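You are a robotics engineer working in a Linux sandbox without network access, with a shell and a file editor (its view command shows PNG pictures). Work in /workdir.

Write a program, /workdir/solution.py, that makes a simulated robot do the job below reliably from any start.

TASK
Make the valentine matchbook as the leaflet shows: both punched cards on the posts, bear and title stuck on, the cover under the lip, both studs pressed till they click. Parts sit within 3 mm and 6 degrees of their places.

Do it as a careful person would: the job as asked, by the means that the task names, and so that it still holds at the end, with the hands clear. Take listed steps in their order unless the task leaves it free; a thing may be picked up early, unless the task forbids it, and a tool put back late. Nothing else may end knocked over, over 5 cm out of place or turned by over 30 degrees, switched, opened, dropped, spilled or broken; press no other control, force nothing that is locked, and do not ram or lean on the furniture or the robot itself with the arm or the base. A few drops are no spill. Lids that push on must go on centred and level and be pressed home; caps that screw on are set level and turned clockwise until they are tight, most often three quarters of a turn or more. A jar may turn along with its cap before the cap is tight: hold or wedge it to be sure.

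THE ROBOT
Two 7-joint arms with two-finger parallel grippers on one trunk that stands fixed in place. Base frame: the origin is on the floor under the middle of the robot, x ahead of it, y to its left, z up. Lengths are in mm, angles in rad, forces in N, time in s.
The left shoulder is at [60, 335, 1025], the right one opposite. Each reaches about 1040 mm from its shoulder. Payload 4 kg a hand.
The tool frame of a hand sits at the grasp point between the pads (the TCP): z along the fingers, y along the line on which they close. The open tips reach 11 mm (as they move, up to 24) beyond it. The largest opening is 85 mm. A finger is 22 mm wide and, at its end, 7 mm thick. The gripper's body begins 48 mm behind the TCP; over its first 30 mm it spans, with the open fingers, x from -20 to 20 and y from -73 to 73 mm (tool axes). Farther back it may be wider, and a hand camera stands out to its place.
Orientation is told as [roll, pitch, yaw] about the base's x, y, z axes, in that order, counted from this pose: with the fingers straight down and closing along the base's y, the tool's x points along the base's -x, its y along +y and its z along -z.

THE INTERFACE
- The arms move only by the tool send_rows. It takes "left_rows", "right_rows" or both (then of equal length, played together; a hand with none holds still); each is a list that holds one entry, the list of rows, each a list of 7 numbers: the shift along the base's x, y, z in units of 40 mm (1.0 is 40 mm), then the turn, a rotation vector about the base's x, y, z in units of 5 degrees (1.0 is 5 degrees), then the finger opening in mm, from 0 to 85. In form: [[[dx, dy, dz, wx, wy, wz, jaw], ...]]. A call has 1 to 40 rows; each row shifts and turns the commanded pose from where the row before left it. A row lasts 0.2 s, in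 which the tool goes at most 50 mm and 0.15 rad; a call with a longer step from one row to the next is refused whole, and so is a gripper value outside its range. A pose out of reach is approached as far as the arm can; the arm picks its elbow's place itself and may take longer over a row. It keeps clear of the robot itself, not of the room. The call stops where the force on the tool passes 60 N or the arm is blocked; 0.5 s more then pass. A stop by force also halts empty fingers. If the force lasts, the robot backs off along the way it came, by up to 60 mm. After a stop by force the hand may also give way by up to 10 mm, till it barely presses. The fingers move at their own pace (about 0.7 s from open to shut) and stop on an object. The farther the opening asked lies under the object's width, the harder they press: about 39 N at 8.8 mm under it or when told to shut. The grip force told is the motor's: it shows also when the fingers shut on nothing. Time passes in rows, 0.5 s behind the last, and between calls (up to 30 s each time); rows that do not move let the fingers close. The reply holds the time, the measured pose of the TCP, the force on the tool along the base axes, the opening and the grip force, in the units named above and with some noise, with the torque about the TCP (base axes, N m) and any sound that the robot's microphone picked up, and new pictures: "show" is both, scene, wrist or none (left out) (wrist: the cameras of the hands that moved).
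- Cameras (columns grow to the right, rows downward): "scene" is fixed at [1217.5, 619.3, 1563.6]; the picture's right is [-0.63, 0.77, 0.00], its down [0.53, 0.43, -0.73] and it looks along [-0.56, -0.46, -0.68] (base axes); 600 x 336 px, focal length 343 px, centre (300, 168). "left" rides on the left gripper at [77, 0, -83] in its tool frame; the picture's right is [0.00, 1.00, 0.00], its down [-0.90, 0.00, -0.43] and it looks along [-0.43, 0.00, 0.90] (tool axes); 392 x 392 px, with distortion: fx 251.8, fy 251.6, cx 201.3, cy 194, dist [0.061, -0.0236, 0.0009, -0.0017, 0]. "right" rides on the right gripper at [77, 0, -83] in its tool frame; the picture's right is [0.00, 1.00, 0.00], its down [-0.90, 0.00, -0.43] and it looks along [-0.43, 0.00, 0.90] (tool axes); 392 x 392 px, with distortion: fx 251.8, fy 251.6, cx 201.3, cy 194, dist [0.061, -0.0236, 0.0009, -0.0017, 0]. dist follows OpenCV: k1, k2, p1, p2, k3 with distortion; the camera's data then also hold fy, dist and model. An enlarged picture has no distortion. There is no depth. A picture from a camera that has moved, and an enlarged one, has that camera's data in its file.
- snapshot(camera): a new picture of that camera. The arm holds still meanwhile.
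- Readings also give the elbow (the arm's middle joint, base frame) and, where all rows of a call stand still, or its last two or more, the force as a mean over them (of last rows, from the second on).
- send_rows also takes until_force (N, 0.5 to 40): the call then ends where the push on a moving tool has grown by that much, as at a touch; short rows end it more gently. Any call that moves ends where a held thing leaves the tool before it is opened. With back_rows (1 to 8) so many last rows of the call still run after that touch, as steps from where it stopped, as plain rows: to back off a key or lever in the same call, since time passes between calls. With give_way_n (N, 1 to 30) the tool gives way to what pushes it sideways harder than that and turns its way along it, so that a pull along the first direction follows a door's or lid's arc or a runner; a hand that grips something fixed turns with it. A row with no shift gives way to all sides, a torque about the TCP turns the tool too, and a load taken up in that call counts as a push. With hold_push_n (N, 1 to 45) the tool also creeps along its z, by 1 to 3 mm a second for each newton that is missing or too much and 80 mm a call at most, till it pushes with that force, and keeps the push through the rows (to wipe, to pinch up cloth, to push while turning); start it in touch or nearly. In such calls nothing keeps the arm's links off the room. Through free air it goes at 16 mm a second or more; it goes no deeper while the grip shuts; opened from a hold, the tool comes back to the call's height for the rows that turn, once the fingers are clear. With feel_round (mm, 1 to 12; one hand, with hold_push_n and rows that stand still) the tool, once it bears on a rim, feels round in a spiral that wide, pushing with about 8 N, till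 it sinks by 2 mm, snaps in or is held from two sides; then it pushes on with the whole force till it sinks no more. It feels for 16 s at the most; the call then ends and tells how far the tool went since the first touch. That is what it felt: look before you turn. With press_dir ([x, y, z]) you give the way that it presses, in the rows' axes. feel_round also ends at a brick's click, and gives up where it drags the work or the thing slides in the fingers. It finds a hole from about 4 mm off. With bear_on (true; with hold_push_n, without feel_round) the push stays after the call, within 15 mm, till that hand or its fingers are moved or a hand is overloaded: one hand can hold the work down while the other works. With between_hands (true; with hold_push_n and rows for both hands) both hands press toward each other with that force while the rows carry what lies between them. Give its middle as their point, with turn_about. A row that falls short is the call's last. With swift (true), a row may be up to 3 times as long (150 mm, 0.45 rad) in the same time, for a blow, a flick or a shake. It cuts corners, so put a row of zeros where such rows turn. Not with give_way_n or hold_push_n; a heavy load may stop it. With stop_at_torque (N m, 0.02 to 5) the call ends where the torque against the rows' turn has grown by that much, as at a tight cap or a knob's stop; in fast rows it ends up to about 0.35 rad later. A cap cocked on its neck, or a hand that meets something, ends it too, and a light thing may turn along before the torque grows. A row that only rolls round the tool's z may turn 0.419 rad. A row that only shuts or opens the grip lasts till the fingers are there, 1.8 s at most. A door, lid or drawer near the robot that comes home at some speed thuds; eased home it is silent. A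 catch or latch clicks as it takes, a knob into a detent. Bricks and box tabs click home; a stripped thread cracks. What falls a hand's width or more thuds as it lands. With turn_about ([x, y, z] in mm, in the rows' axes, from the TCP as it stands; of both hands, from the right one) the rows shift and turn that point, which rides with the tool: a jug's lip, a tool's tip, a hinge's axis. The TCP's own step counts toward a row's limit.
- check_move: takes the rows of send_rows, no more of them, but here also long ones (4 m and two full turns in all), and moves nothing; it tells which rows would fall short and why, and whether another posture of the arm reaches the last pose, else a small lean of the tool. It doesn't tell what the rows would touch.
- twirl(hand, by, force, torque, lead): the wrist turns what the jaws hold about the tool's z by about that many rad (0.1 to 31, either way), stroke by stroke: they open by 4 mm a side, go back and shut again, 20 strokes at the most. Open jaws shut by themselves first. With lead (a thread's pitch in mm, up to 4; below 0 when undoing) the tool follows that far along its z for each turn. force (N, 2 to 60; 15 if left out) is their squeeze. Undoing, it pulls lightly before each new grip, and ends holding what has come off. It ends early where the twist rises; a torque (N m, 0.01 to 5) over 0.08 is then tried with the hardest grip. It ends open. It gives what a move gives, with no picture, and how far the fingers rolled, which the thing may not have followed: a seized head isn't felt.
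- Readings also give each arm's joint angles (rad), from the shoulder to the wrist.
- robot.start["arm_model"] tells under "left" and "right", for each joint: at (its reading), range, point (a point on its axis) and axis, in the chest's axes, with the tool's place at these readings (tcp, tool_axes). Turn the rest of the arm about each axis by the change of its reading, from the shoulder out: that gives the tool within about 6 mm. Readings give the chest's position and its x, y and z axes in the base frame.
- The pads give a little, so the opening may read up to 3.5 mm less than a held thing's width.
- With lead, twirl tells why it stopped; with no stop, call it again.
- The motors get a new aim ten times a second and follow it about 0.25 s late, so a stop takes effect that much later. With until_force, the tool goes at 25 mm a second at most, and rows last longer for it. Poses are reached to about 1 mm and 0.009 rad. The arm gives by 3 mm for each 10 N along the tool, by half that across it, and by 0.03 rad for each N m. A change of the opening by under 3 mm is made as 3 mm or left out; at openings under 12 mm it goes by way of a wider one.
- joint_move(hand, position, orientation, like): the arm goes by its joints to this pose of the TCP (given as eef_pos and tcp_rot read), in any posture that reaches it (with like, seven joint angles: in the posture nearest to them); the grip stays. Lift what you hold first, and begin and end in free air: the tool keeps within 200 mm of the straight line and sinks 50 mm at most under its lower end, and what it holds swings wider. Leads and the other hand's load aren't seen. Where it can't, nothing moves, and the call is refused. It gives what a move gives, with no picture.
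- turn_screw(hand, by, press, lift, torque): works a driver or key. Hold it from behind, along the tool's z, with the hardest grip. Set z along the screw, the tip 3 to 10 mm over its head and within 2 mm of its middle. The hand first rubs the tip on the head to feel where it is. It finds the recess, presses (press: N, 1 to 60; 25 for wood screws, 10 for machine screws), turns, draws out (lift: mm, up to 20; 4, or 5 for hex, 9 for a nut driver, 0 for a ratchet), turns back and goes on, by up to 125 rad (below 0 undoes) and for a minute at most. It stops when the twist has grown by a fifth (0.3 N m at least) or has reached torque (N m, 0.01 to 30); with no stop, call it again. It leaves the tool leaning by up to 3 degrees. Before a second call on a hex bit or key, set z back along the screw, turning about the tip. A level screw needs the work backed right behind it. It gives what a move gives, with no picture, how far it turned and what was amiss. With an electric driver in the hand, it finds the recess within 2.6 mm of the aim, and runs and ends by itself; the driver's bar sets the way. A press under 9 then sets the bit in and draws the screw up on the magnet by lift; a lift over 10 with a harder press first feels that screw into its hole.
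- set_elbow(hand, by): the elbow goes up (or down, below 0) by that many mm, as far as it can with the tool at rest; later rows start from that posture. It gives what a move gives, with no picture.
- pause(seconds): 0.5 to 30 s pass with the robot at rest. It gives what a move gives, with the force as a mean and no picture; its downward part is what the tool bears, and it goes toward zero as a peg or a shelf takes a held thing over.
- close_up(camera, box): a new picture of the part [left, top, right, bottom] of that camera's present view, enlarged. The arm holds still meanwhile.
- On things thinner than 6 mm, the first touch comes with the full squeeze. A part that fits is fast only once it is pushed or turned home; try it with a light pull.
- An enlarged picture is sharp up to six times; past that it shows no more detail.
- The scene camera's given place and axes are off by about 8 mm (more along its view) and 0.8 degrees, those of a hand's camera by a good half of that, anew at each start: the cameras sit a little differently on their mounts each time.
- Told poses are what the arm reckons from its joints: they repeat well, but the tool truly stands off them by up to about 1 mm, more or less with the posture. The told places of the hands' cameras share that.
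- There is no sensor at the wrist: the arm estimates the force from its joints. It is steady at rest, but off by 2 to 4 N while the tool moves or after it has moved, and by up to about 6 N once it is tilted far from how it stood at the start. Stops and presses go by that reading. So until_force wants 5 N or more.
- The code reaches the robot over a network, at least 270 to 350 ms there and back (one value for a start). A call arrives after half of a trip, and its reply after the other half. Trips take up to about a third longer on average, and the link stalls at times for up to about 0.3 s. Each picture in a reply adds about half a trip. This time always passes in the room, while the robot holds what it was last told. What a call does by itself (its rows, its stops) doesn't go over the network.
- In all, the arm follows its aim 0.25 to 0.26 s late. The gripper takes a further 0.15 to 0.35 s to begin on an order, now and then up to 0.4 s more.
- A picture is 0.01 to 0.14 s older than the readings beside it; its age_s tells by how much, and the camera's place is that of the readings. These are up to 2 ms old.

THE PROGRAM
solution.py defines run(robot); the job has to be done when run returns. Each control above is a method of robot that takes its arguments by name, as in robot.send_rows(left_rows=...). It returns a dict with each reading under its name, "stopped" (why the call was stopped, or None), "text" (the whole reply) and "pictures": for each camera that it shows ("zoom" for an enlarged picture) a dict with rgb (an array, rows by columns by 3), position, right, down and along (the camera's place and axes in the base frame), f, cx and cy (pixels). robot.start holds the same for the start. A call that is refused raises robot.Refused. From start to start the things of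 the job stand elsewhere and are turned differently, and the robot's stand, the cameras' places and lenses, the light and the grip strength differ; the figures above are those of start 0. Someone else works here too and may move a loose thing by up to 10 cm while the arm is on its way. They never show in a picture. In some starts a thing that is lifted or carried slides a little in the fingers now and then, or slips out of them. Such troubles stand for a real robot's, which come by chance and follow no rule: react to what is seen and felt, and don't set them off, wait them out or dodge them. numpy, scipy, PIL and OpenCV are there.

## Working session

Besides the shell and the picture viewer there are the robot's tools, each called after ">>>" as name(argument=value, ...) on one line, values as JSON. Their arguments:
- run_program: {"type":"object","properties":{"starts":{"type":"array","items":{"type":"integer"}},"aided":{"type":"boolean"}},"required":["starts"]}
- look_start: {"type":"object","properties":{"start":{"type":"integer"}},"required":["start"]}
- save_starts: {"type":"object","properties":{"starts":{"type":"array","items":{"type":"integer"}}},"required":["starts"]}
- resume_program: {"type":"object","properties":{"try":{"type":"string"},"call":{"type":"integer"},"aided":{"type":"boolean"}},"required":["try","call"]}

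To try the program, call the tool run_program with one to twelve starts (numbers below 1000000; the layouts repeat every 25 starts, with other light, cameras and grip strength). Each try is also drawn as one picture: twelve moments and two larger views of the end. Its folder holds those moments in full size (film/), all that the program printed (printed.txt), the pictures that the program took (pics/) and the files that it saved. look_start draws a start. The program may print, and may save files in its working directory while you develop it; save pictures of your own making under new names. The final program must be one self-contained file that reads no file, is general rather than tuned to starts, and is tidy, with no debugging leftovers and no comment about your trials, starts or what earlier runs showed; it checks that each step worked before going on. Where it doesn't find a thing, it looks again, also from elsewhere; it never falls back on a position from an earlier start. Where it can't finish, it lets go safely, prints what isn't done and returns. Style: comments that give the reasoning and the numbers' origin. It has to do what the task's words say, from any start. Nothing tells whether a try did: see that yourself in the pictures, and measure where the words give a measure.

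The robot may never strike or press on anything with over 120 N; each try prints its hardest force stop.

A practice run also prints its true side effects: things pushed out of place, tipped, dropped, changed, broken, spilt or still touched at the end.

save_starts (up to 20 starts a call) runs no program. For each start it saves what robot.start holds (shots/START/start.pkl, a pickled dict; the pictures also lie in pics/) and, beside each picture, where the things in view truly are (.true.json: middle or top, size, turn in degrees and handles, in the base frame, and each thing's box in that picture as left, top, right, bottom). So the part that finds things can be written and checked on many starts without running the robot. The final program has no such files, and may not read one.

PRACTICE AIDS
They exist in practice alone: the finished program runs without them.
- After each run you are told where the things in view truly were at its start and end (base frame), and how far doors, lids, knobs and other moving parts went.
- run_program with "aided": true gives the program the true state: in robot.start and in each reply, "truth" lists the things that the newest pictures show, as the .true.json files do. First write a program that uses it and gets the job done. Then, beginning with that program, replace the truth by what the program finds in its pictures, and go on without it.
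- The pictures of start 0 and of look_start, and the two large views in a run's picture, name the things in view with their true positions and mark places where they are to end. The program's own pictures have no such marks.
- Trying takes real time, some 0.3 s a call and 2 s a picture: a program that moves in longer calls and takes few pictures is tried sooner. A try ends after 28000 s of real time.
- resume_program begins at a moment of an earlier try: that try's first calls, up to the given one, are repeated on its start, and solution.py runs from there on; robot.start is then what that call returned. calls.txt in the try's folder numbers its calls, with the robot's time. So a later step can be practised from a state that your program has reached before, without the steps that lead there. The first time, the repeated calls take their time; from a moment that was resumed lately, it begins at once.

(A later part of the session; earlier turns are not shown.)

```bash
cd /workdir; cat src/b_kit.py
```

```text
# ---------------------------------------------------------------- the kit

WRAP_Z = 769.0                              # first guess of the wrap's height; each hand then feels it
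MAT, TABLE = -11.0, -19.0                   # heights under the wrap's upper face
WRAP = Outline(box(-35, 35, -147, 82), 1.0, spacing=3)
POSTS, POST_TOP = ((18, 43), (-18, 43)), 6.6
CLOSED, COVER_TOP = Outline(box(-35, 35, -53, 51.5), 1.0, spacing=3), 7.3
LIP, LIP_TOP, STUD_TOP = Outline(box(-35, 35, 29, 51.5), 1.0), 7.8, 17.0
SOCKET = Outline([1.3 * heading(a)[:2] for a in range(0, 360, 20)], 0.0)
HOLDERS, HOLDER_TOP, HOLDER_FLOOR = ((-75, -160), (-75, -205)), -2.5, -6.7
CARD = Outline(box(-29, 29, -48, 48), 1.2, holes=[(-18, 41, 3), (18, 41, 3)])
TITLE = Outline([(-28, -7), (28, -7), (28, 7), (-28, 7), (-20.4, 0)], 2.0)
BEAR = Outline([(-7.5, -32), (-2.8, -31.5), (-0.5, -29), (6.8, -28.1), (8.2, -26), (8.5, -23), (11.2, -19.8),
                (10.6, -18.3), (7.8, -17.8), (7.4, -13), (12.4, -4.6), (12.7, -0.7), (9, 5.1), (9.4, 15.5),
                (5.2, 16.9), (4.6, 26.1), (6, 30.4), (4.2, 32.1), (-0.8, 30.3), (-5.9, 32.2), (-7.6, 30.3),
                (-5.9, 25.6), (-6.2, 17.1), (-9.4, 15.8), (-9.4, 3.7), (-12, 0.9), (-12.8, -2.3), (-9.4, -10.8),
                (-6.8, -13.1), (-7.4, -18.1), (-11.2, -21.9), (-9.2, -24.3), (-10, -26), (-9.4, -30.5)], 2.4)

# Boxes (x0, x1, y0, y1, top, slant in x per height) that a hand keeps out of: table, board, the craft
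# things behind the board, and the leaflet's slanting stand on its left with the ribs that prop it.
ROOM = [(-160, 900, -900, 900, TABLE, 0), (-105, 95, -300, 240, MAT, 0), (150, 900, -900, 900, 40, 0),
        (-135, -62, 258, 750, 250, 0.52), (-60, 110, 330, 750, 250, 0)]
# What stands on the board, in the same form: the plinth under the wrap, the parts' beds, the stud holders.
FIXTURES = [(-31, 31, -115, 62, -1, 0), (20, 50, 152, 218, 1, 0), (20, 50, -278, -212, 1, 0),
            (-65, -55, 152, 188, 1, 0), (-75, -44, -269, -261, 1, 0)]
FIXTURES += [(x - 7, x + 7, y - 7, y + 7, HOLDER_TOP, 0) for x, y in HOLDERS]


def bounds(points):
    """The box under these points."""
    (x0, y0, _), (x1, y1, top) = np.min(points, 0), np.max(points, 0)
    return x0, x1, y0, y1, top, 0


def grown(boxes, sideways, upward):
    return np.add(boxes, (-sideways, sideways, -sideways, sideways, upward, 0)).tolist()


def heights(boxes, points):
    """How high the boxes stand at each point."""
    x0, x1, y0, y1, top, _ = np.transpose(boxes)
    x, y = points[:, :1], points[:, 1:2]
    return np.where((x0 <= x) & (x <= x1) & (y0 <= y) & (y <= y1), top, TABLE).max(1)


def hand_balls(opening):
    """Points and balls (x, y, z, radius) that stand for fingers, links, body, camera and wrist, in the tool frame."""
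    end, half = tip(opening), opening / 2
    fingers = [(x, side * (half + out), end - back, 0) for x in (-11, -4, 4, 11) for side in (-1, 1)
               for out, back in ((0, 0), (7, 0), (7, 6), (14, 12), (14, 24))]
    links = [(0, side * (half / 2 + 30), -30, 18) for side in (-1, 1)]
    body = [(0, y, -63, 24) for y in (-50, -17, 17, 50)]
    return np.array(fingers + links + body + [(77, 0, -95, 25)] + [(0, 0, z, 46) for z in range(-125, -310, -45)])


def clearance(pose, opening, boxes):
    """The least distance between a hand and boxes that stand on the ground; pose and boxes share one frame."""
    balls, boxes = hand_balls(opening), np.array(boxes, float)
    x, y, z = pose(balls[:, :3]).T[..., None]
    x0, x1, y0, y1, top, slant = boxes.T
    gaps = np.stack([np.maximum(x0 + slant * z - x, x - x1 - slant * z), np.maximum(y0 - y, y - y1), z - top])
    distance = np.linalg.norm(np.maximum(gaps, 0), axis=0) + np.minimum(gaps.max(0), 0)
    return (distance - balls[:, 3:]).min()


def pinch(point, axes, opening, depth):
    """The pose in which the pads close round `point` and their lowest corner is `depth` under it."""
    slope = axes[2, 0]
    low = np.clip(25 * slope, -11, 11)      # the more the hand leans, the nearer its low corner the pad bears
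    return posed(vec(-low, 0, tip(opening)), axes, point - UP * (depth - (11 - abs(low)) * abs(slope)))


def paint(corners, size, step, yaw):
    """A polygon as a mask on a square plane_grid, turned by yaw."""
    corners = np.array(corners)[:, :2] @ turn(yaw * UP)[:2, :2].T
    mask = np.zeros((int(2 * size / step + 1.5),) * 2, np.uint8)
    cv2.fillPoly(mask, [np.round(((corners + size) / step)[:, ::-1] * 16).astype(np.int32)], 1, shift=4)
    return mask


def flatten(picture, image, frame, half_x, half_y, step):
    """A plane as seen from straight above; what is out of view gets the picture's median."""
    blur = max(0.5, 0.4 * step / picture.pixel_size(frame.origin))
    grid = plane_grid(frame, half_x, half_y, step)
    return cv2.merge([np.nan_to_num(picture.sample(channel, grid), nan=np.median(channel)).astype(np.float32)
                      for channel in cv2.split(cv2.GaussianBlur(image, (0, 0), blur))])


def sweep(picture, image, around, half, outline, yaws, step, rate):
    """Try a shape at all places and yaws on a plane. Gives the frame that `rate` scores best, and that score."""
    size = np.ceil((np.linalg.norm(outline.corners, axis=1).max() + 8) / step) * step
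    flat = flatten(picture, image, around, half[0] + size, half[1] + size, step)
    best = (around, -np.inf)
    for yaw in yaws:
        score = rate(flat, paint(outline.corners, size, step, yaw).astype(np.float32), size, yaw)
        score = np.where(score <= 1, score, -1)         # a blank patch has no correlation
        i, j = np.unravel_index(score.argmax(), score.shape)
        if score[i, j] > best[1]:
            best = (around.moved(vec(i * step - half[0], j * step - half[1], 0), yaw * UP), float(score[i, j]))
    return best


def search(picture, image, around, half, outline, yaws, step=2.0, rim=8.0):
    """Where a bright shape with a dark rim fits best. Gives its frame and the correlation."""
    disc = cv2.getStructuringElement(cv2.MORPH_ELLIPSE, (int(2 * rim / step) + 1,) * 2)
    return sweep(picture, image, around, half, outline, yaws, step,
                 lambda flat, shape, *_: cv2.matchTemplate(flat, shape, cv2.TM_CCOEFF_NORMED, mask=cv2.dilate(shape, disc)))


class Part:
    """A flat part, pinched across x. Its bed is given on the board, its place on the book."""

    def __init__(self, name, outline, bed, place):
        self.name, self.outline, self.place = name, outline, vec(*place)
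        self.bed = vec(*bed, outline.thickness + 1)
        self.half = np.abs(outline.corners).max(0)[:2]
        self.width = 2 * self.half[0]
        self.area = np.pad(2.0 * np.argwhere(paint(outline.corners, 50, 2, 0)) - 50, ((0, 0), (0, 1)))
        self.frame = None                   # where it was last known to lie
        self.face = None                    # the picture in which it was first found, and its frame there
        self.lost = False

    def print_at(self, size, step, yaw):
        """Its face as first seen, turned by yaw."""
        picture, frame = self.face
        return flatten(picture, picture.rgb, frame.moved((0, 0, 0), -yaw * UP), size, size, step)

    def hunt(self, picture, around, half, yaws, step):
        """Its rough place by its colours, and a score. If it was never seen, it has to stand out from the dark mat."""
        def rate(flat, shape, size, yaw):
            squares = cv2.matchTemplate(tint(flat), tint(self.print_at(size, step, yaw)), cv2.TM_SQDIFF, mask=shape)
            return 1 - np.sqrt(np.abs(squares) / shape.sum())

        if self.face is None:
            return search(picture, picture.red(), around, half, self.outline, yaws, step, 4)
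        return sweep(picture, picture.rgb, around, half, self.outline, yaws, step, rate)


class Card(Part):
    depth, least_depth = 3.8, 3.0           # how far the finger tips should, and must, get under its upper face

    def grips(self):
        """Points along y and leans; upright and near the middle if the room allows."""
        return [(y, lean) for ys in ((-10, -20, -33), (5, 20, 33, -38, 38)) for lean in range(0, 50, 10) for y in ys]

    @staticmethod
    def image(picture, guess):
        return picture.likeness(picture.colour(plane_grid(guess.moved((0, 22, 0)), 20, 12, 2)))   # no finger hides this end

    def follow(self, picture, guess, freedom, reach=2):
        """Its exact frame, if the guess is right to within `reach`, and the share of its edge that was seen."""
        frame, agree = fit(picture, self.image(picture, guess), guess, CARD, reach, freedom)
        log("card", frame.seen_from(guess), rotvec(frame.seen_from(guess).axes), agree.mean())
        return frame, agree.mean()

    def see(self, picture, guess):
        """Its exact frame within 10 mm and 8 degrees of a guess, and a score."""
        frame, likeness = search(picture, self.image(picture, guess), guess, (10, 10), CARD, range(-8, 9, 2), 1, 4)
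        frame, share = self.follow(picture, frame, vec(9, 9, 0.3, 0.5, 0.5, 9), 3)
        return frame, (likeness + share) / 2


class Sticker(Part):
    """It is pinched at `hold` along y and pinned down at `pin`. It is thick enough to be taken off a bare top.

    Its route from the bed does not run along any edge, over which it could tumble glue side up if it fell.
    """

    def __init__(self, name, outline, bed, place, hold, pin, route):
        super().__init__(name, outline, bed, place)
        self.hold, self.pin, self.route = hold, pin, route
        self.depth, self.least_depth = outline.thickness + 1.2, outline.thickness - 0.8

    def grips(self):
        return [(self.hold, 45)]            # so far over, the hand leaves room for the other

    def see(self, picture, guess):
        """Its exact frame within 8 mm and 12 degrees of a guess, and a score: by its print, whatever lies behind it."""
        def rate(flat, shape, size, yaw):
            return cv2.matchTemplate(flat, self.print_at(size, 0.5, yaw), cv2.TM_CCOEFF_NORMED, mask=shape)

        if self.face is None:
            frame, likeness = search(picture, picture.red(), guess, (10, 10), self.outline, range(-8, 9, 4), 1, 4)
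            frame, agree = fit(picture, picture.red(), frame, self.outline, 3, vec(9, 9, 0.3, 0.1, 0.1, 9))
            return frame, (likeness + agree.mean()) / 2
        frame, score = sweep(picture, picture.rgb, guess, (8, 8), self.outline, np.arange(-12, 12.1, 0.75), 0.5, rate)
        log("print", frame.seen_from(guess), score)
        return frame, score
```

```bash
cd /workdir; cat src/c_job.py src/e_folds.py src/g_main.py
```

```text
# ---------------------------------------------------------------- the job

CORNER = vec(-11, 0, tip(0))                # the low corner of shut fingers when the camera is on the upper side
PRESSER = orient(118, 60, 118)              # the left hand's thin way in beside the right one, clear of the stand
CALIBRATION_VIEWS = {                       # yaw, distance, lean, bearing of the lean, place along the wrap
    "right": [(-10, 280, 0, 180, -60), (-270, 230, 10, -90, -60), (-180, 200, 25, 180, -30), (-90, 140, 20, -90, 30)],
    "left": [(10, 280, 0, 180, 0), (270, 230, 10, 135, -30), (180, 200, 25, 180, -30), (90, 140, 15, 135, 20)]}


class Bench:
    """The two arms at the board: getting about, and finding the wrap."""

    def __init__(self, robot):
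        self.shared = {"reply": robot.start, "snaps": 0}
        self.left, self.right = Arm(robot, "left", self.shared), Arm(robot, "right", self.shared)
        self.board = self.book = None       # the wrap where it first lay, and where it lies now

    def free(self, arm, pose, opening, boxes=(), margin=1.0):
        return arm.reaches(pose) and clearance(pose.seen_from(self.board), opening, ROOM + list(boxes)) > margin

    def gate(self):
        """The left hand's way in and out, in front of the leaflet stand."""
        return Frame(self.board(-150, 130, 220), orient(70))

    def travel(self, arm, pose, jaw=None, height=55.0):
        """Go up, over and down, with the finger tips at least `height` over the wrap on the way."""
        here, level = arm.tool, self.board.origin[2] + height + 24
        path = [raised(here, level - here.origin[2])] if here.origin[2] < level else []
        if arm is self.left and (self.board.local(here.origin)[1] > 260) != (self.board.local(pose.origin)[1] > 260):
            path.append(self.gate())
        if pose.origin[2] < level:
            path.append(raised(pose, level - pose.origin[2]))
        arm.go(*path, pose, jaw=jaw)
        error = arm.tool.seen_from(pose)
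        if np.linalg.norm(error.origin) > 4 or np.linalg.norm(rotvec(error.axes)) > 3:
            raise Failure(f"the {arm.side} arm did not reach the pose asked of it")

    def rest(self, arm, jaw=None):
        self.travel(arm, arm.home, jaw)
        log("rest", arm.side, np.degrees(arm.reading("joint angles")).round())
        if arm.reading("joint angles")[5] < 0:      # the wrist has flipped over on the way
            arm.unwind()

    def make_way(self, arm):
        """Send the other hand to its rest, unless it is there."""
        other = self.left if arm is self.right else self.right
        if np.linalg.norm(other.tool.origin - other.home.origin) > 20:
            self.rest(other)

    def let_go(self, arm):
        """Put what the hand holds back where it came from, and lift the hand clear."""
        if arm.source is not None:
            with suppress(Failure):
                self.travel(arm, raised(arm.source, 12))
                arm.lower(arm.source, 5, 0.5)
            arm.release(arm.reading("grip_width") + 10)
        if arm.tool.origin[2] < WRAP_Z + 70:
            arm.go(raised(arm.tool, 30), speed=6)

    @contextmanager
    def guarded(self, *arms):
        """If what is done within fails, say why and free these hands (both, if none is named), ready for another try."""
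        try:
            yield
        except Failure as failure:
            print(f"trouble: {failure}")
            log("TROUBLE", failure); truth(self.left.robot, *(["stud"] if getattr(self,'now','stud').startswith(('stud','park')) else ["punched", "padded"]), cam="scene")
            for arm in arms or (self.right, self.left):
                with suppress(Failure):
                    self.let_go(arm)
            checkpoint(self, "trouble")

    def viewpoint(self, arm, target, yaw, distance, lean=0.0, toward=None, aside=10.0):
        """A pose with the target `distance` from the camera and `aside` degrees off the fingers' direction.

        The wrist leans toward the shoulder, or as asked, by as much more as reach and room need.
        """
        toward = bearing(arm.shoulder - target) if toward is None else toward
        anchor = CAMERA + distance * (turn(vec(0, -aside, 0)) @ UP)
        for more, swing in itertools.product(range(0, 45, 3), (0, -25, 25)):
            pose = posed(anchor, orient(yaw, lean + more, toward + swing), target)
            if self.free(arm, pose, 85, margin=12):
                return pose
        raise Failure(f"the {arm.side} hand cannot look at {np.round(target)}")

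    def find_wrap(self):
        """Find the long bright wrap on the dark board, from high above."""
        for y in (-60, -200, 60):
            self.right.go(Frame((560, y, 1090), orient(-20, 10, 180)))
            picture = self.right.snapshot()
            frame, score = search(picture, picture.red(), Frame((640, y, WRAP_Z)), (159, 219), WRAP,
                                  range(-24, 25, 3), step=3, rim=18)
            frame, agree = fit(picture, picture.red(), frame, WRAP)
            log("wrap coarse", frame, score, agree.mean())
            if score > 0.7 and agree.mean() > 0.6:
                self.book = self.board = frame
                return
        raise Failure("the wrap is not to be seen on the table")

    def calibrate(self, arm):
        """Find how the camera sits on its mount, from views of the wrap and a touch. Gives the wrap's frame."""
        shots = []
        for yaw, distance, lean, toward, y in CALIBRATION_VIEWS[arm.side]:
            self.travel(arm, self.viewpoint(arm, self.book(0, y, 0), yaw, distance, lean, toward, aside=18), jaw=85)
            picture = arm.zoom(self.book(WRAP.corners), margin=18)
            frame, agree = fit(picture, picture.red(), self.book, WRAP, 14, vec(20, 20, 5, 0.5, 0.5, 5))
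            log("view", arm.side, yaw, frame, agree.mean())
            if agree.mean() > 0.45:
                shots.append((picture, trace(picture, picture.red(), frame, WRAP, 2.0)))
        if len(shots) < 3:
            raise Failure(f"the {arm.side} camera does not show the wrap well enough")
        seen = self.solve_mount(shots, self.book, 20.0)[1]
        axes = orient(-90, 30, -90) if arm is self.right else PRESSER
        self.travel(arm, posed(CORNER, axes, seen(0, -10, 7)), jaw=0)
        if not arm.press(5, depth=20):
            raise Failure("the wrap is not felt where it is seen")
        height = arm.tool(CORNER)[2] + 0.3  # pad and card give that much under 5 N
        log("felt", seen, height, arm.reading("ft_force"))
        arm.shift(15 * UP)
        arm.mount, wrap = self.solve_mount(shots, raised(seen, height - seen.origin[2]), 0.1)
        return wrap

    @staticmethod
    def solve_mount(shots, guess, height_error):
        # Unknowns and their spreads: the mount, the wrap's place and yaw, and the arm's own error in each view.
        spread = np.r_[4, 4, 10, [0.3] * 3, 20, 20, height_error, 5, ([0.4] * 3 + [0.05] * 3) * len(shots)]

        def wrap(c):
            return guess.level().moved(c[6:9], c[9] * UP)

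        def errors(c):
            return np.concatenate([misfit(p.mounted(c[:6] + own, 0), wrap(c), WRAP, *edges)
                                   for (p, edges), own in zip(shots, c[10:].reshape(-1, 6))])

        c = np.zeros(len(spread))
        for weigh in (lambda r: r / 3, tamed):
            c = least_squares(lambda c: np.r_[weigh(errors(c)), c / spread], c, x_scale=spread, method="lm").x
        log("mount", c[:6], wrap(c), "rms", np.median(np.abs(errors(c))))
        return c[:6], wrap(c)

    def set_up(self):
        """Find the wrap and bring both hands to agree on where it is."""
        for arm in (self.left, self.right):
            arm.go(raised(arm.tool, arm.home.origin[2] - arm.tool.origin[2]))
            arm.unwind()
        self.find_wrap()
        self.book = self.board = self.calibrate(self.right)
        self.rest(self.right)
        self.left.bias = self.book.origin - self.calibrate(self.left).origin
        self.rest(self.left)


LIP_END = Outline(box(-35, 35, 50, 82), 1.0)


class Flap:
    """A narrow strip and a panel that hinge on one end of the back, and the hand that folds them.

    Pushing on the panel bends the inner crease alone, and card springs back. So each crease is first
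    overbent by itself: the inner one by pushing, the outer one by pinching the panel and swinging it.
    """

    def __init__(self, book, arm, side, strip, x, edge):
        self.book, self.arm, self.side, self.strip, self.x, self.edge = book, arm, side, strip, x, edge

    def step(self, inner, outer, along, roll, pitch, opening, off=0.5, outside=0.0):
        """Pose and opening that put the outer finger's tip `along` the panel, `off` its outer face.

        inner and outer are the creases' angles; the wrist leans outward by roll, toward the robot by pitch.
        """
        a, c = np.radians(inner), np.radians(inner + outer)
        out = 52 + self.strip * np.cos(a) + along * np.cos(c) + off * np.sin(c)
        up = -0.5 + self.strip * np.sin(a) + along * np.sin(c) - off * np.cos(c)
        axes = self.book.axes @ turn(vec(-self.side * roll, 0, 0)) @ orient(180, pitch, 180)
        anchor = vec(self.edge, -self.side * (opening / 2 + outside), tip(opening))
        return posed(anchor, axes, self.book(self.x, self.side * out, up)), opening

    def play(self, steps, speed):
        try:
            self.arm.play([self.step(*step) for step in steps], speed)
        except Slip:                        # the flap stays between the fingers, so folding can go on
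            self.arm.play([self.step(*steps[-1])], speed)
        if VERBOSE: hinges(self.arm.robot, str(steps[-1][:2]))


class Folds(Placing):
    def fold_cover(self):
        left, right = self.left, self.right
        cover = Flap(self.book, right, -1, 7, 0, 0)
        self.hold_book()
        start = cover.step(0, 0, 93, 45, 0, 30, 3.7)[0]
        self.travel(right, raised(start, 30), jaw=30)
        self.fit_book(right.zoom(self.book(WRAP.corners)))
        cover.book = self.book
        right.lower(cover.step(0, 0, 93, 45, 0, 30, 3.7)[0], 6, 0)
        cover.play([(0, 0, 85, 45, 0, 30, 4)], 3)
        cover.play([(3, 3, 84.5, 45, 0, 30, 4), (8, 7, 83, 45, 0, 30, 3), (17, 13, 78, 45, 0, 30, 2)]
                   + [(inner, 10, 75, 45, 0, 30) for inner in (35, 50, 65, 80, 95, 108, 118)], 8)
        cover.play([(105, 7, 75, 40, 5, 30), (95, 7, 75, 30, 10, 30), (85, 5, 75, 15, 20, 30), (77, 3, 75, 10, 30, 30)], 8)
        cover.play([(77, 3, 75, 10, 30, opening) for opening in (20, 10, 0, 0, 0)], 3)
        cover.play([(inner, 80 - inner, 75, 10, 30, 0) for inner in (60, 40, 20, 0, -22)], 2)
        cover.play([(-22, angle + 22, 75, 90 - angle, 30, 0) for angle in (88, 94)], 8)
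        cover.play([(inner, 94 - inner, 75, -4, 30, 0) for inner in (0, 20, 35, 50)], 2)
        cover.play([(50, 44, 75, -4, 30, opening) for opening in (10, 20, 30)], 3)
        cover.play([(56, 56, 72, 5, 20, 30), (62, 62, 68, 25, 10, 30), (70, 70, 65, 45, 0, 30),
                    (76, 76, 65, 45, 0, 30, 2)], 8)
        cover.play([(76, 76, 65, 45, 0, opening, 2) for opening in (20, 10, 0)], 3)
        left.shift(8 * UP, speed=3, rest=0)
        left.shift(self.book.axes @ vec(-20, 30, 30), speed=10)
        cover.play([(85, 85, 65, 45, 0, 0, 4), (90, 90, 62, 45, 0, 0, 7)], 5)
        if not right.press(10, depth=24):
            raise Failure("the right hand does not get the cover down")
        log("cover held", self.book.local(right.tool(0, 7, tip(0))), right.reading("ft_force"))
        hinges(right.robot, "cover down")

    def fold_lip(self, over=(118, 85)):
        left = self.left
        lip = Flap(self.book, left, 1, 8, -22, -11)
        self.travel(left, raised(lip.step(0, 0, 32, 40, 30, 30, 4)[0], 25), jaw=30, height=35)
        self.fit_book(left.zoom(self.book(LIP_END.corners), margin=15), LIP_END)
        lip.book = self.book
        left.lower(lip.step(0, 0, 28, 40, 30, 30, 4)[0], 8, 3, 0)
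        lip.play([(0, 0, 18.5, 40, 30, 30, 4.3)], 3)
        lip.play([(3, 3, 18, 40, 30, 30, 3.5), (10, 8, 17, 40, 30, 30, 2.5), (22, 12, 15, 40, 30, 30, 1.5)]
                 + [(inner, 8, 13, 40, 30, 30) for inner in (42, 57, 72, 87, 102, over[0])], 3)
        lip.play([(95, 7, 13, 30, 30, 30), (85, 5, 12, 20, 30, 30), (77, 3, 11, 10, 30, 30)], 3)
        lip.play([(77, 3, 11, 10, 30, opening) for opening in (20, 10, 0, 0, 0)], 3)
        lip.play([(inner, 80 - inner, 11, 10, 30, 0) for inner in (60, 40, 20, 0)] + [(0, over[1], 11, 90 - over[1], 30, 0)], 2)
        lip.play([(inner, over[1] - inner, 11, 90 - over[1], 30, 0) for inner in (20, 35, 50)], 2)
        lip.play([(50, over[1] - 50, 11, 90 - over[1], 30, opening) for opening in (10, 20, 30)], 3)
        lip.play([(56, 56, 12, 10, 30, 30), (62, 62, 13, 25, 30, 30), (70, 70, 13, 40, 30, 30)], 3)
        lip.play([(76, 76, 8, 42, 30, 30, 0.5, 7), (81, 81, 9, 45, 30, 30, 0.5, 7)], 1.5)
        lip.play([(81, 81, 9, 45, 30, opening, 0.5, 7) for opening in (25, 20, 15, 10, 0, 0, 0)], 3)
        lip.play([(85, 85, 9, 40, 30, 0, 0.5, 7)], 1)
        if not left.press(4, depth=14):
            raise Failure("the left hand does not get the lip down")
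        log("lip held", self.book.local(left.tool(-11, -7, tip(0))), left.reading("ft_force"))
        hinges(left.robot, "lip down")
        self.closed = True


class Matchbook(Studs):
    def persist(self, step, *arguments, tries=5):
        """Repeat a step until it has worked."""
        for again in range(tries):
            with self.guarded():
                if again and self.book is not None:
                    self.look_at_book()
                return step(*arguments)
        raise Failure(f"gave up after {tries} tries")

    def close(self):
        """Fold both flaps and fasten the first stud while the left hand holds the lip down."""
        self.gather_studs(2)
        self.make_way(self.left)
        self.fold_cover(); checkpoint(self, "cover")
        self.fold_lip()
        self.right.ease()
        self.right.shift(15 * UP, speed=4); checkpoint(self, "lip")
        while self.parked:
            with self.guarded(self.right):
                self.fasten(18)
                break
        else:
            raise Failure("no stud is left to fasten the lip with")
        hinges(self.left.robot, "stud 1")
        self.left.ease()
        self.left.shift(20 * UP, speed=4)
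        self.left.shift(self.book.axes @ vec(-20, 40, 20))

    def second_stud(self):
        if not self.parked:
            self.gather_studs(1)
        self.fasten(-18)
        hinges(self.left.robot, "stud 2")

    def steps(self):
        blue, pink, bear, title = self.parts
        return [("setup", self.set_up), ("parked", self.gather_studs, 2), ("blue", self.thread_card, blue), ("pink", self.thread_card, pink),
                ("bear", self.stick, bear), ("stud1", self.close), ("stud2", self.second_stud), ("title", self.stick, title)]
```

```bash
cd /workdir; cat src/d_parts.py
```

```text
# ---------------------------------------------------------------- cards and stickers

PITCH = 4.5     # a card is threaded holes first: at this slope they reach the bottom with the finger tips


class Book(Bench):
    """Keeping track of the book, which lies loose and creeps when it is touched, and of what lies about."""

    def __init__(self, robot):
        super().__init__(robot)
        self.closed = False
        self.parts = [Card("blue card", CARD, bed=(35, 185), place=(0, 2, 1.2)),
                      Card("pink card", CARD, bed=(35, -245), place=(0, 2, 2.4)),
                      Sticker("bear", BEAR, bed=(-60, 168), place=(0, -7.5, 4.8), hold=-8, pin=17,
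                              route=[(-60, 118), (0, 118)]),
                      Sticker("title", TITLE, bed=(-60, -265), place=(0, -35, 9), hold=0, pin=3, route=[(-12, -265)])]

    def set_up(self):
        super().set_up()
        for part in self.parts:
            part.frame = self.board.moved(part.bed)

    def things(self, but=None):
        """Boxes for all that a part may lie on or a finger run into, in the board's frame."""
        body, top = (CLOSED, COVER_TOP) if self.closed else (WRAP, 0)
        half, post_top = (7, STUD_TOP) if self.closed else (3, POST_TOP)
        shapes = [self.book(body.corners + top * UP)]
        shapes += [self.book([(x - half, y - half, post_top), (x + half, y + half, post_top)]) for x, y in POSTS]
        shapes += [part.frame(part.outline.corners) for part in self.parts if part is not but]
        return ROOM[:2] + FIXTURES + [bounds(self.board.local(points)) for points in shapes]

    def move_book(self, frame):
        self.book = Frame(vec(*frame.origin[:2], self.book.origin[2]), frame.level().axes)

    def fit_book(self, picture, outline=WRAP, height=0.0, reach=6.0):
        frame, agree = fit(picture, picture.red(), raised(self.book, height), outline, reach, vec(5, 5, 0.2, 0.05, 0.05, 3))
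        log("book", raised(frame, -height).seen_from(self.board), agree.sum())
        if agree.sum() < 25:
            raise Failure("the wrap is no longer where it was")
        self.move_book(frame)

    def measure_book(self, arm):
        """From where the hand stands. The plinth is as bright as the shut book, so its red lip gives the start."""
        if self.closed:
            picture = arm.zoom(self.book(CLOSED.corners), margin=20)
            self.move_book(fit(picture, picture.redness(), raised(self.book, COVER_TOP), LIP, 4)[0])
            self.fit_book(picture, CLOSED, COVER_TOP, reach=2.5)
        else:
            self.fit_book(arm.zoom(self.book(WRAP.corners), margin=20))

    def look_at_book(self):
        """Find the book within 10 cm of where it was, in a view that no hand hides."""
        arm = self.right
        self.make_way(arm)
        self.travel(arm, self.viewpoint(arm, self.book(0, 0 if self.closed else -30, 0), -90, 270, 25, -90, aside=25), jaw=85)
        picture = arm.snapshot()
        image, outline, height = (picture.redness(), LIP, COVER_TOP) if self.closed else (picture.red(), WRAP, 0)
        frame, score = search(picture, image, raised(self.book, height), (100, 100), outline, range(-21, 22, 3))
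        log("book coarse", frame.seen_from(self.board), score)
        if score > 0.55:                    # else a fallen part spoils its shape, and its edges have to tell
            self.move_book(frame)
        self.measure_book(arm)
        truth(arm.robot, "wrap", cam="right")

    def see_socket(self, picture, x, reach=5):
        """The dark mouth of the post at x."""
        socket, score = search(picture, -picture.red(), self.book.moved((x, 43, POST_TOP)), (3, reach), SOCKET, [0], 0.1, 0.7)
        log("socket", self.book.local(socket.origin), score)
        if score < 0.55:
            raise Failure("a post's mouth is not to be seen")
        return socket

    def find_posts(self, picture):
        """The wrap's sides give its turn; the posts themselves, which matter most, its place."""
        self.fit_book(picture)
        a, b = (self.book.local(self.see_socket(picture, x).origin) - (x, 43, POST_TOP) for x in (18, -18))
        if np.linalg.norm(a - b) > 1.5:
            raise Failure("the posts are not to be made out")
        self.book = self.book.moved((a + b) / 2)

    def hold_book(self):
        """The left hand bears on the book between the posts."""
        spot = self.book(0, 46, 0)
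        hold = posed(CORNER, self.book.axes @ PRESSER, spot + 2.4 * UP)
        self.travel(self.left, raised(hold, 15), jaw=0, height=25)
        self.left.lower(hold, 8, 2)
        if not self.left.press(6, depth=16):
            raise Failure("the left hand does not get a hold on the book")

    def lift_left(self):
        """Take the left hand off the book without dragging it."""
        self.left.ease()
        self.left.shift(12 * UP, speed=3, rest=0)
        self.left.shift(self.book.axes @ vec(-20, 35, 25))


class Fetching(Book):
    """Finding a flat part and taking it, on its bed or wherever it has come to lie."""

    def look_down(self, arm, point, distance):
        """With the camera straight above, a thing's place in the picture does not depend on its height."""
        toward = bearing(arm.shoulder - point)
        self.make_way(arm)
        self.travel(arm, self.viewpoint(arm, point, toward, distance, 25, toward, aside=25), jaw=85)

    def rests(self, part, frame):
        """The ways in which a part can rest here: as low as the ground allows, or tipped over a near edge."""
        frame = frame.level()
        points = self.board.local(frame(part.area))
        rise = heights(self.things(part), points) + part.outline.thickness - points[:, 2]
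        plane = np.column_stack([np.ones(len(points)), part.area[:, :2]])
        solutions = [linprog([1, *weight], -plane, -rise, bounds=(None, None)).x
                     for weight in ((0, 0), (3, 0), (-3, 0), (0, 3), (0, -3))]
        for z, along_x, along_y in dict.fromkeys(tuple(solution.round(3)) for solution in solutions):
            yield frame.moved(z * UP, np.degrees(np.arctan([along_y, -along_x, 0])))

    def find_part(self, part):
        """Look over the board and the table round it, then closely at the likeliest spots."""
        arm = part.face[0].arm if part.face else self.right     # the cameras differ in colour
        yaws, spots = range(-180, 180, 10) if part.face else range(-90, 91, 5), []
        for y in (200, 60, -90, -240):
            around = self.board.moved((-10, y, -2))
            self.look_down(arm, around.origin, 280)
            picture = arm.snapshot(); keep("tile", picture)
            spots.append(part.hunt(picture, around, (130, 100), yaws, 2))
        log("spotted", part.name, *[v for f, s in spots for v in (self.board.local(f.origin)[:2].round(), s)])
        for frame, _ in sorted(spots, key=lambda spot: -spot[1])[:3]:
            self.look_down(arm, frame.origin, 170)
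            picture = arm.zoom(frame(part.outline.corners), margin=25)
            frame, likeness = part.hunt(picture, frame, (16, 16), range(-12, 13, 2), 1)
            frame, score = max((part.see(picture, rest) for rest in self.rests(part, frame)), key=lambda seen: seen[1])
            log("found", part.name, frame.seen_from(self.board), rotvec(frame.level().axes.T @ frame.axes), likeness, score); keep("found", picture, frame=frame)
            truth(arm.robot, part.name.split()[0] + " p", "padded " + part.name, cam=arm.side)
            if score > 0.6 and (likeness > 0.78 or part.face is None):
                part.frame, part.lost = frame, False
                return
        raise Failure(f"the {part.name} is nowhere to be seen")

    def choose_grip(self, part, frame, grips, end):
        """The first grip (arm, point, axes, opening) that has room at the part and can bring it to `end`."""
        boxes = grown(self.things(part), 1.5, 0)
        arms = [(self.right, -90)] + [(self.left, 90)] * isinstance(part, Card)
        for depth, spare, (y, lean), (arm, toward) in itertools.product((part.depth, part.least_depth), (12, 5), grips, arms):
            point, axes, opening = vec(0, y, 0), orient(-90, lean, toward), part.width + spare
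            start, goal = (pinch(f(point), f.axes @ axes, part.width, depth) for f in (frame, end))
            if (all(self.free(arm, raised(start, up), jaw, boxes, 0.3) for up, jaw in ((0, part.width), (0, opening), (25, opening)))
                    and all(self.free(arm, raised(goal, up), opening) for up in (0, 25))):
                return arm, point, axes, opening
        return None

    def pick(self, part, arm, point, axes, opening):
        """Pinch a part by its edges and lift it. Gives its frame in the tool's."""
        def pose():
            return pinch(part.frame(point), part.frame.axes @ axes, part.width, part.depth)

        part.lost = True                    # until it is seen in its place
        self.make_way(arm)
        self.travel(arm, raised(pose(), 25), jaw=opening)
        picture = arm.zoom(part.frame(part.outline.corners), margin=12)
        frame, score = part.see(picture, part.frame)
        log("locate", part.name, frame.seen_from(self.board), score)
        if score < 0.55:
            raise Failure(f"the {part.name} is not where it was")
        part.frame, part.face = frame, part.face or (picture, frame)
        arm.lower(pose(), 8, 3, 0)
        arm.seize(part.width, part.width - 3, part.width - 6)      # gently, lest a card buckle
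        log("gripped", arm.side, point, arm.reading("grip_width"), arm.reading("grasp_force"), arm.tool.origin - pose().origin, arm.reading("ft_force"))
        held = part.frame.seen_from(arm.tool)
        arm.shift(10 * UP, speed=5)
        return held

    def plan_slide(self, part, end):
        """A drag after which the part lies flat and can be pinched: off a slope, or part way over an edge."""
        boxes, start = self.things(part), part.frame
        level = self.board.local(start.origin)[2] - part.outline.thickness
        if start.axes[2, 2] < 0.99:         # it leans by over 8 degrees
            foot = Frame(start.origin + 28 * heading(bearing(start.axes[:, 2])), start.axes)
            return [raised(start, next(self.rests(part, foot)).origin[2] - start.origin[2]).moved(start.local(foot.origin))]
        middle = np.array([min(12, part.half.min()) * heading(a) for a in range(0, 360, 45)])
        angles = sorted(range(-180, 180, 10), key=abs)
        for spin, distance, angle in itertools.product((0, 45, -45, 90, -90), range(10, 150, 15), angles):
            way = heading(self.book.yaw - 90 + angle)
            # A dragged part lags some 8 mm behind the fingers.
            path = [Frame(start.origin + step * way, start.axes) for step in np.linspace(0, distance + 8, 6)[1:]]
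            path += [Frame(path[-1].origin, turn(share * spin * UP) @ start.axes) for share in (0.5, 1)]
            if (heights(boxes, self.board.local(path[-1](middle))).min() > level - 2
                    and all(heights(boxes, self.board.local(frame(part.area[::3]))).max() < level + 1 for frame in path)
                    and self.choose_grip(part, Frame(path[-1].origin - 8 * way, path[-1].axes), part.grips()[:9], end)):
                return path
        raise Failure(f"no hand can take the {part.name} as it lies")

    def slide(self, part, path):
        """Drag a part by the finger tips, set behind its middle so that they stay over firm ground."""
        arm, jaw = self.right, max(2 * part.half.min() - 30, 0)
        way = part.frame.local(path[-1].origin)
        spot = vec(*-way[:2] / np.linalg.norm(way) * np.maximum(part.half - 20, 0), 0)
        pose = posed(vec(-11, 0, tip(jaw)), self.board.axes @ orient(-90, 45, -90), part.frame(spot))
        on_book = np.all(np.abs(self.book.local(part.frame.origin) - (0, -32, 0)) < (35, 115, 6))
        part.lost = True
        self.make_way(arm)
        self.travel(arm, raised(pose, 25), jaw=jaw)
        if on_book:
            self.hold_book()
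        arm.lower(pose, 10, 5)
        arm.press(3, step=1, depth=12)
        touch = arm.aim.seen_from(part.frame)
        arm.follow(*[touch.carried_by(frame) for frame in path], speed=5)
        log("slid", path[-1].seen_from(self.board), arm.reading("ft_force"))
        arm.shift(20 * UP, speed=4)
        part.frame = path[-1]
        if on_book:
            self.lift_left()
            self.look_at_book()

    @staticmethod
    def carry(arm, held, stops):
        arm.go(*[carrying(held, stop) for stop in stops])

    def return_to_bed(self, part, grip):
        arm, held = grip[0], self.pick(part, *grip)
        part.frame = self.board.moved(part.bed)
        self.travel(arm, carrying(held, raised(part.frame, 12)), height=15)
        arm.lower(carrying(held, part.frame), 5, 0)
        arm.release(part.width + 12)
        arm.shift(25 * UP, speed=4)

    def take(self, part, end):
        """Get hold of a part so that it can be brought to `end`. Gives the arm and the part's frame in the tool's."""
        upright = [(y, lean) for lean in (0, 20, -20) for y in dict(part.grips())]
        for _ in range(4):
            if part.lost:
                self.find_part(part)
            if grip := self.choose_grip(part, part.frame, part.grips(), end):
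                return grip[0], self.pick(part, *grip)
            if grip := self.choose_grip(part, part.frame, upright, self.board.moved(part.bed)):
                self.return_to_bed(part, grip)
            else:
                self.slide(part, self.plan_slide(part, end))
        raise Failure(f"the {part.name} cannot be brought to where a hand can take it")


class Placing(Fetching):
    """Putting the flat parts on the book."""

    def misplacement(self, part):
        """How far a part lies off its place, as a share of what is allowed."""
        error = part.frame.seen_from(self.book.moved(part.place))
        log("misplaced", part.name, error)
        return max(np.linalg.norm(error.origin) / 3, np.linalg.norm(rotvec(error.axes)) / 6)

    def thread_card(self, part):
        def place(height, back=0.0):
            """The card with its holes' upper rims at this height over the posts' feet."""
            return self.book.moved((0, 43 - back, height), (-PITCH, 0, 0)).moved((0, -41, 0))

        def look():
            return arm.zoom(self.book([(x, y, 4) for x in (-35, 35) for y in (15, 82)]), margin=5)

        def card():
            return held.carried_by(arm.tool)

        arm, held = self.take(part, place(POST_TOP))
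        for _ in range(6):
            # High up the card hides the wrap, and its edges show against the dark mat.
            self.travel(arm, carrying(held, place(45)), height=25)
            held = part.follow(arm.zoom(card()(CARD.corners)), card(), vec(1, 5, 2, 4, 2, 1), 5)[0].seen_from(arm.tool)
            # Just short of the posts, one picture holds both them and the holes.
            arm.lower(carrying(held, place(POST_TOP + 3, back=14)), 6, 0)
            picture = look()
            self.find_posts(picture)
            held = part.follow(picture, card(), vec(2, 3, 0.05, 0.05, 0.5, 1))[0].seen_from(arm.tool)
            arm.lower(carrying(held, place(POST_TOP + 2)), 5, 3, 1.5, 0)
            log("above", self.book.local(card()(0, 41, 0)))
            arm.shift(-4.5 * UP, speed=1)
            holes = self.book.local(part.follow(look(), card(), vec(2, 0.1, 0.05, 5, 0.5, 1))[0](0, 41, 0))
            log("holes", holes)
            if holes[2] < POST_TOP - 0.7:
                break
            arm.shift(10 * UP, speed=3)
        else:
            raise Failure(f"the {part.name} does not go onto the posts")
        arm.release(part.width + 7)
        arm.shift(25 * UP, speed=8)
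        picture = arm.zoom(self.book([(x, y, 0) for x in (-35, 35) for y in (-46, 82)]), margin=5)
        self.fit_book(picture)
        part.frame, score = part.follow(picture, self.book.moved(part.place), vec(2, 3, 1, 5, 1, 2))
        if score < 0.3 or self.misplacement(part) > 1:
            raise Failure(f"the {part.name} lies off its place")
        part.frame, part.lost = self.book.moved(part.place), False

    def stick(self, part):
        """The right hand brings a sticker. Its glue clings to fingers, so the left pins it down before they open."""
        def place():
            return self.book.moved(part.place)

        def see(guess):
            frame, score = part.see(arm.zoom(place()(part.outline.corners), margin=20), guess)
            if score < 0.6:
                raise Failure(f"the {part.name} is not over its place")
            return frame

        def pin(x, y, z):
            return posed(CORNER, self.book.axes @ PRESSER, place()(x, part.pin + y, z))

        arm, gap = self.right, 1.6          # the finger tips reach 1.2 mm under the sticker
        self.look_at_book()
        if part.lost:
            self.find_part(part)
        if self.misplacement(part) < 0.6:   # it has fallen just right
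            self.rest(arm)
            self.travel(self.left, pin(0, 0, 15), jaw=0, height=25)
            self.left.lower(pin(0, 0, 0), 8, 2)
            self.left.press(4, step=1)
        else:
            held = self.take(part, place())[1]
            from_bed = np.linalg.norm(self.board.local(part.frame.origin) - part.bed) < 15
            stops = [self.board.moved((x, y, 0)) for x, y in part.route] * int(from_bed) + [place()]
            level = place().origin[2] + 10
            self.carry(arm, held, [raised(frame, level - frame.origin[2]) for frame in [part.frame] + stops])
            self.measure_book(arm)
            self.travel(self.left, pin(-20, 40, 30), jaw=0)
            held = see(held.carried_by(arm.tool)).seen_from(arm.tool)
            arm.lower(carrying(held, place()), 8, 4, gap)
            log("lowered", place().local(held.carried_by(arm.tool).origin), arm.reading("ft_force"))
            self.left.lower(pin(0, 0, gap), 12, 2)
            self.left.press(4, step=1)
            log("pinned", place().local(self.left.tool(CORNER)), self.left.reading("ft_force"), arm.reading("ft_force"))
            arm.release(part.width + 10)
            arm.shift(self.book.axes @ vec(0, -15, 25), speed=5)
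        self.left.press(3, step=1)
        log("pressed", place().local(self.left.tool(CORNER)), self.left.reading("ft_force"))
        self.lift_left()
        self.look_at_book()
        part.frame, part.lost = see(place()), False
        if self.misplacement(part) > 1:     # pulling it off again would spoil the book
            print(f"not done: the {part.name} has stuck a little off its place")
```

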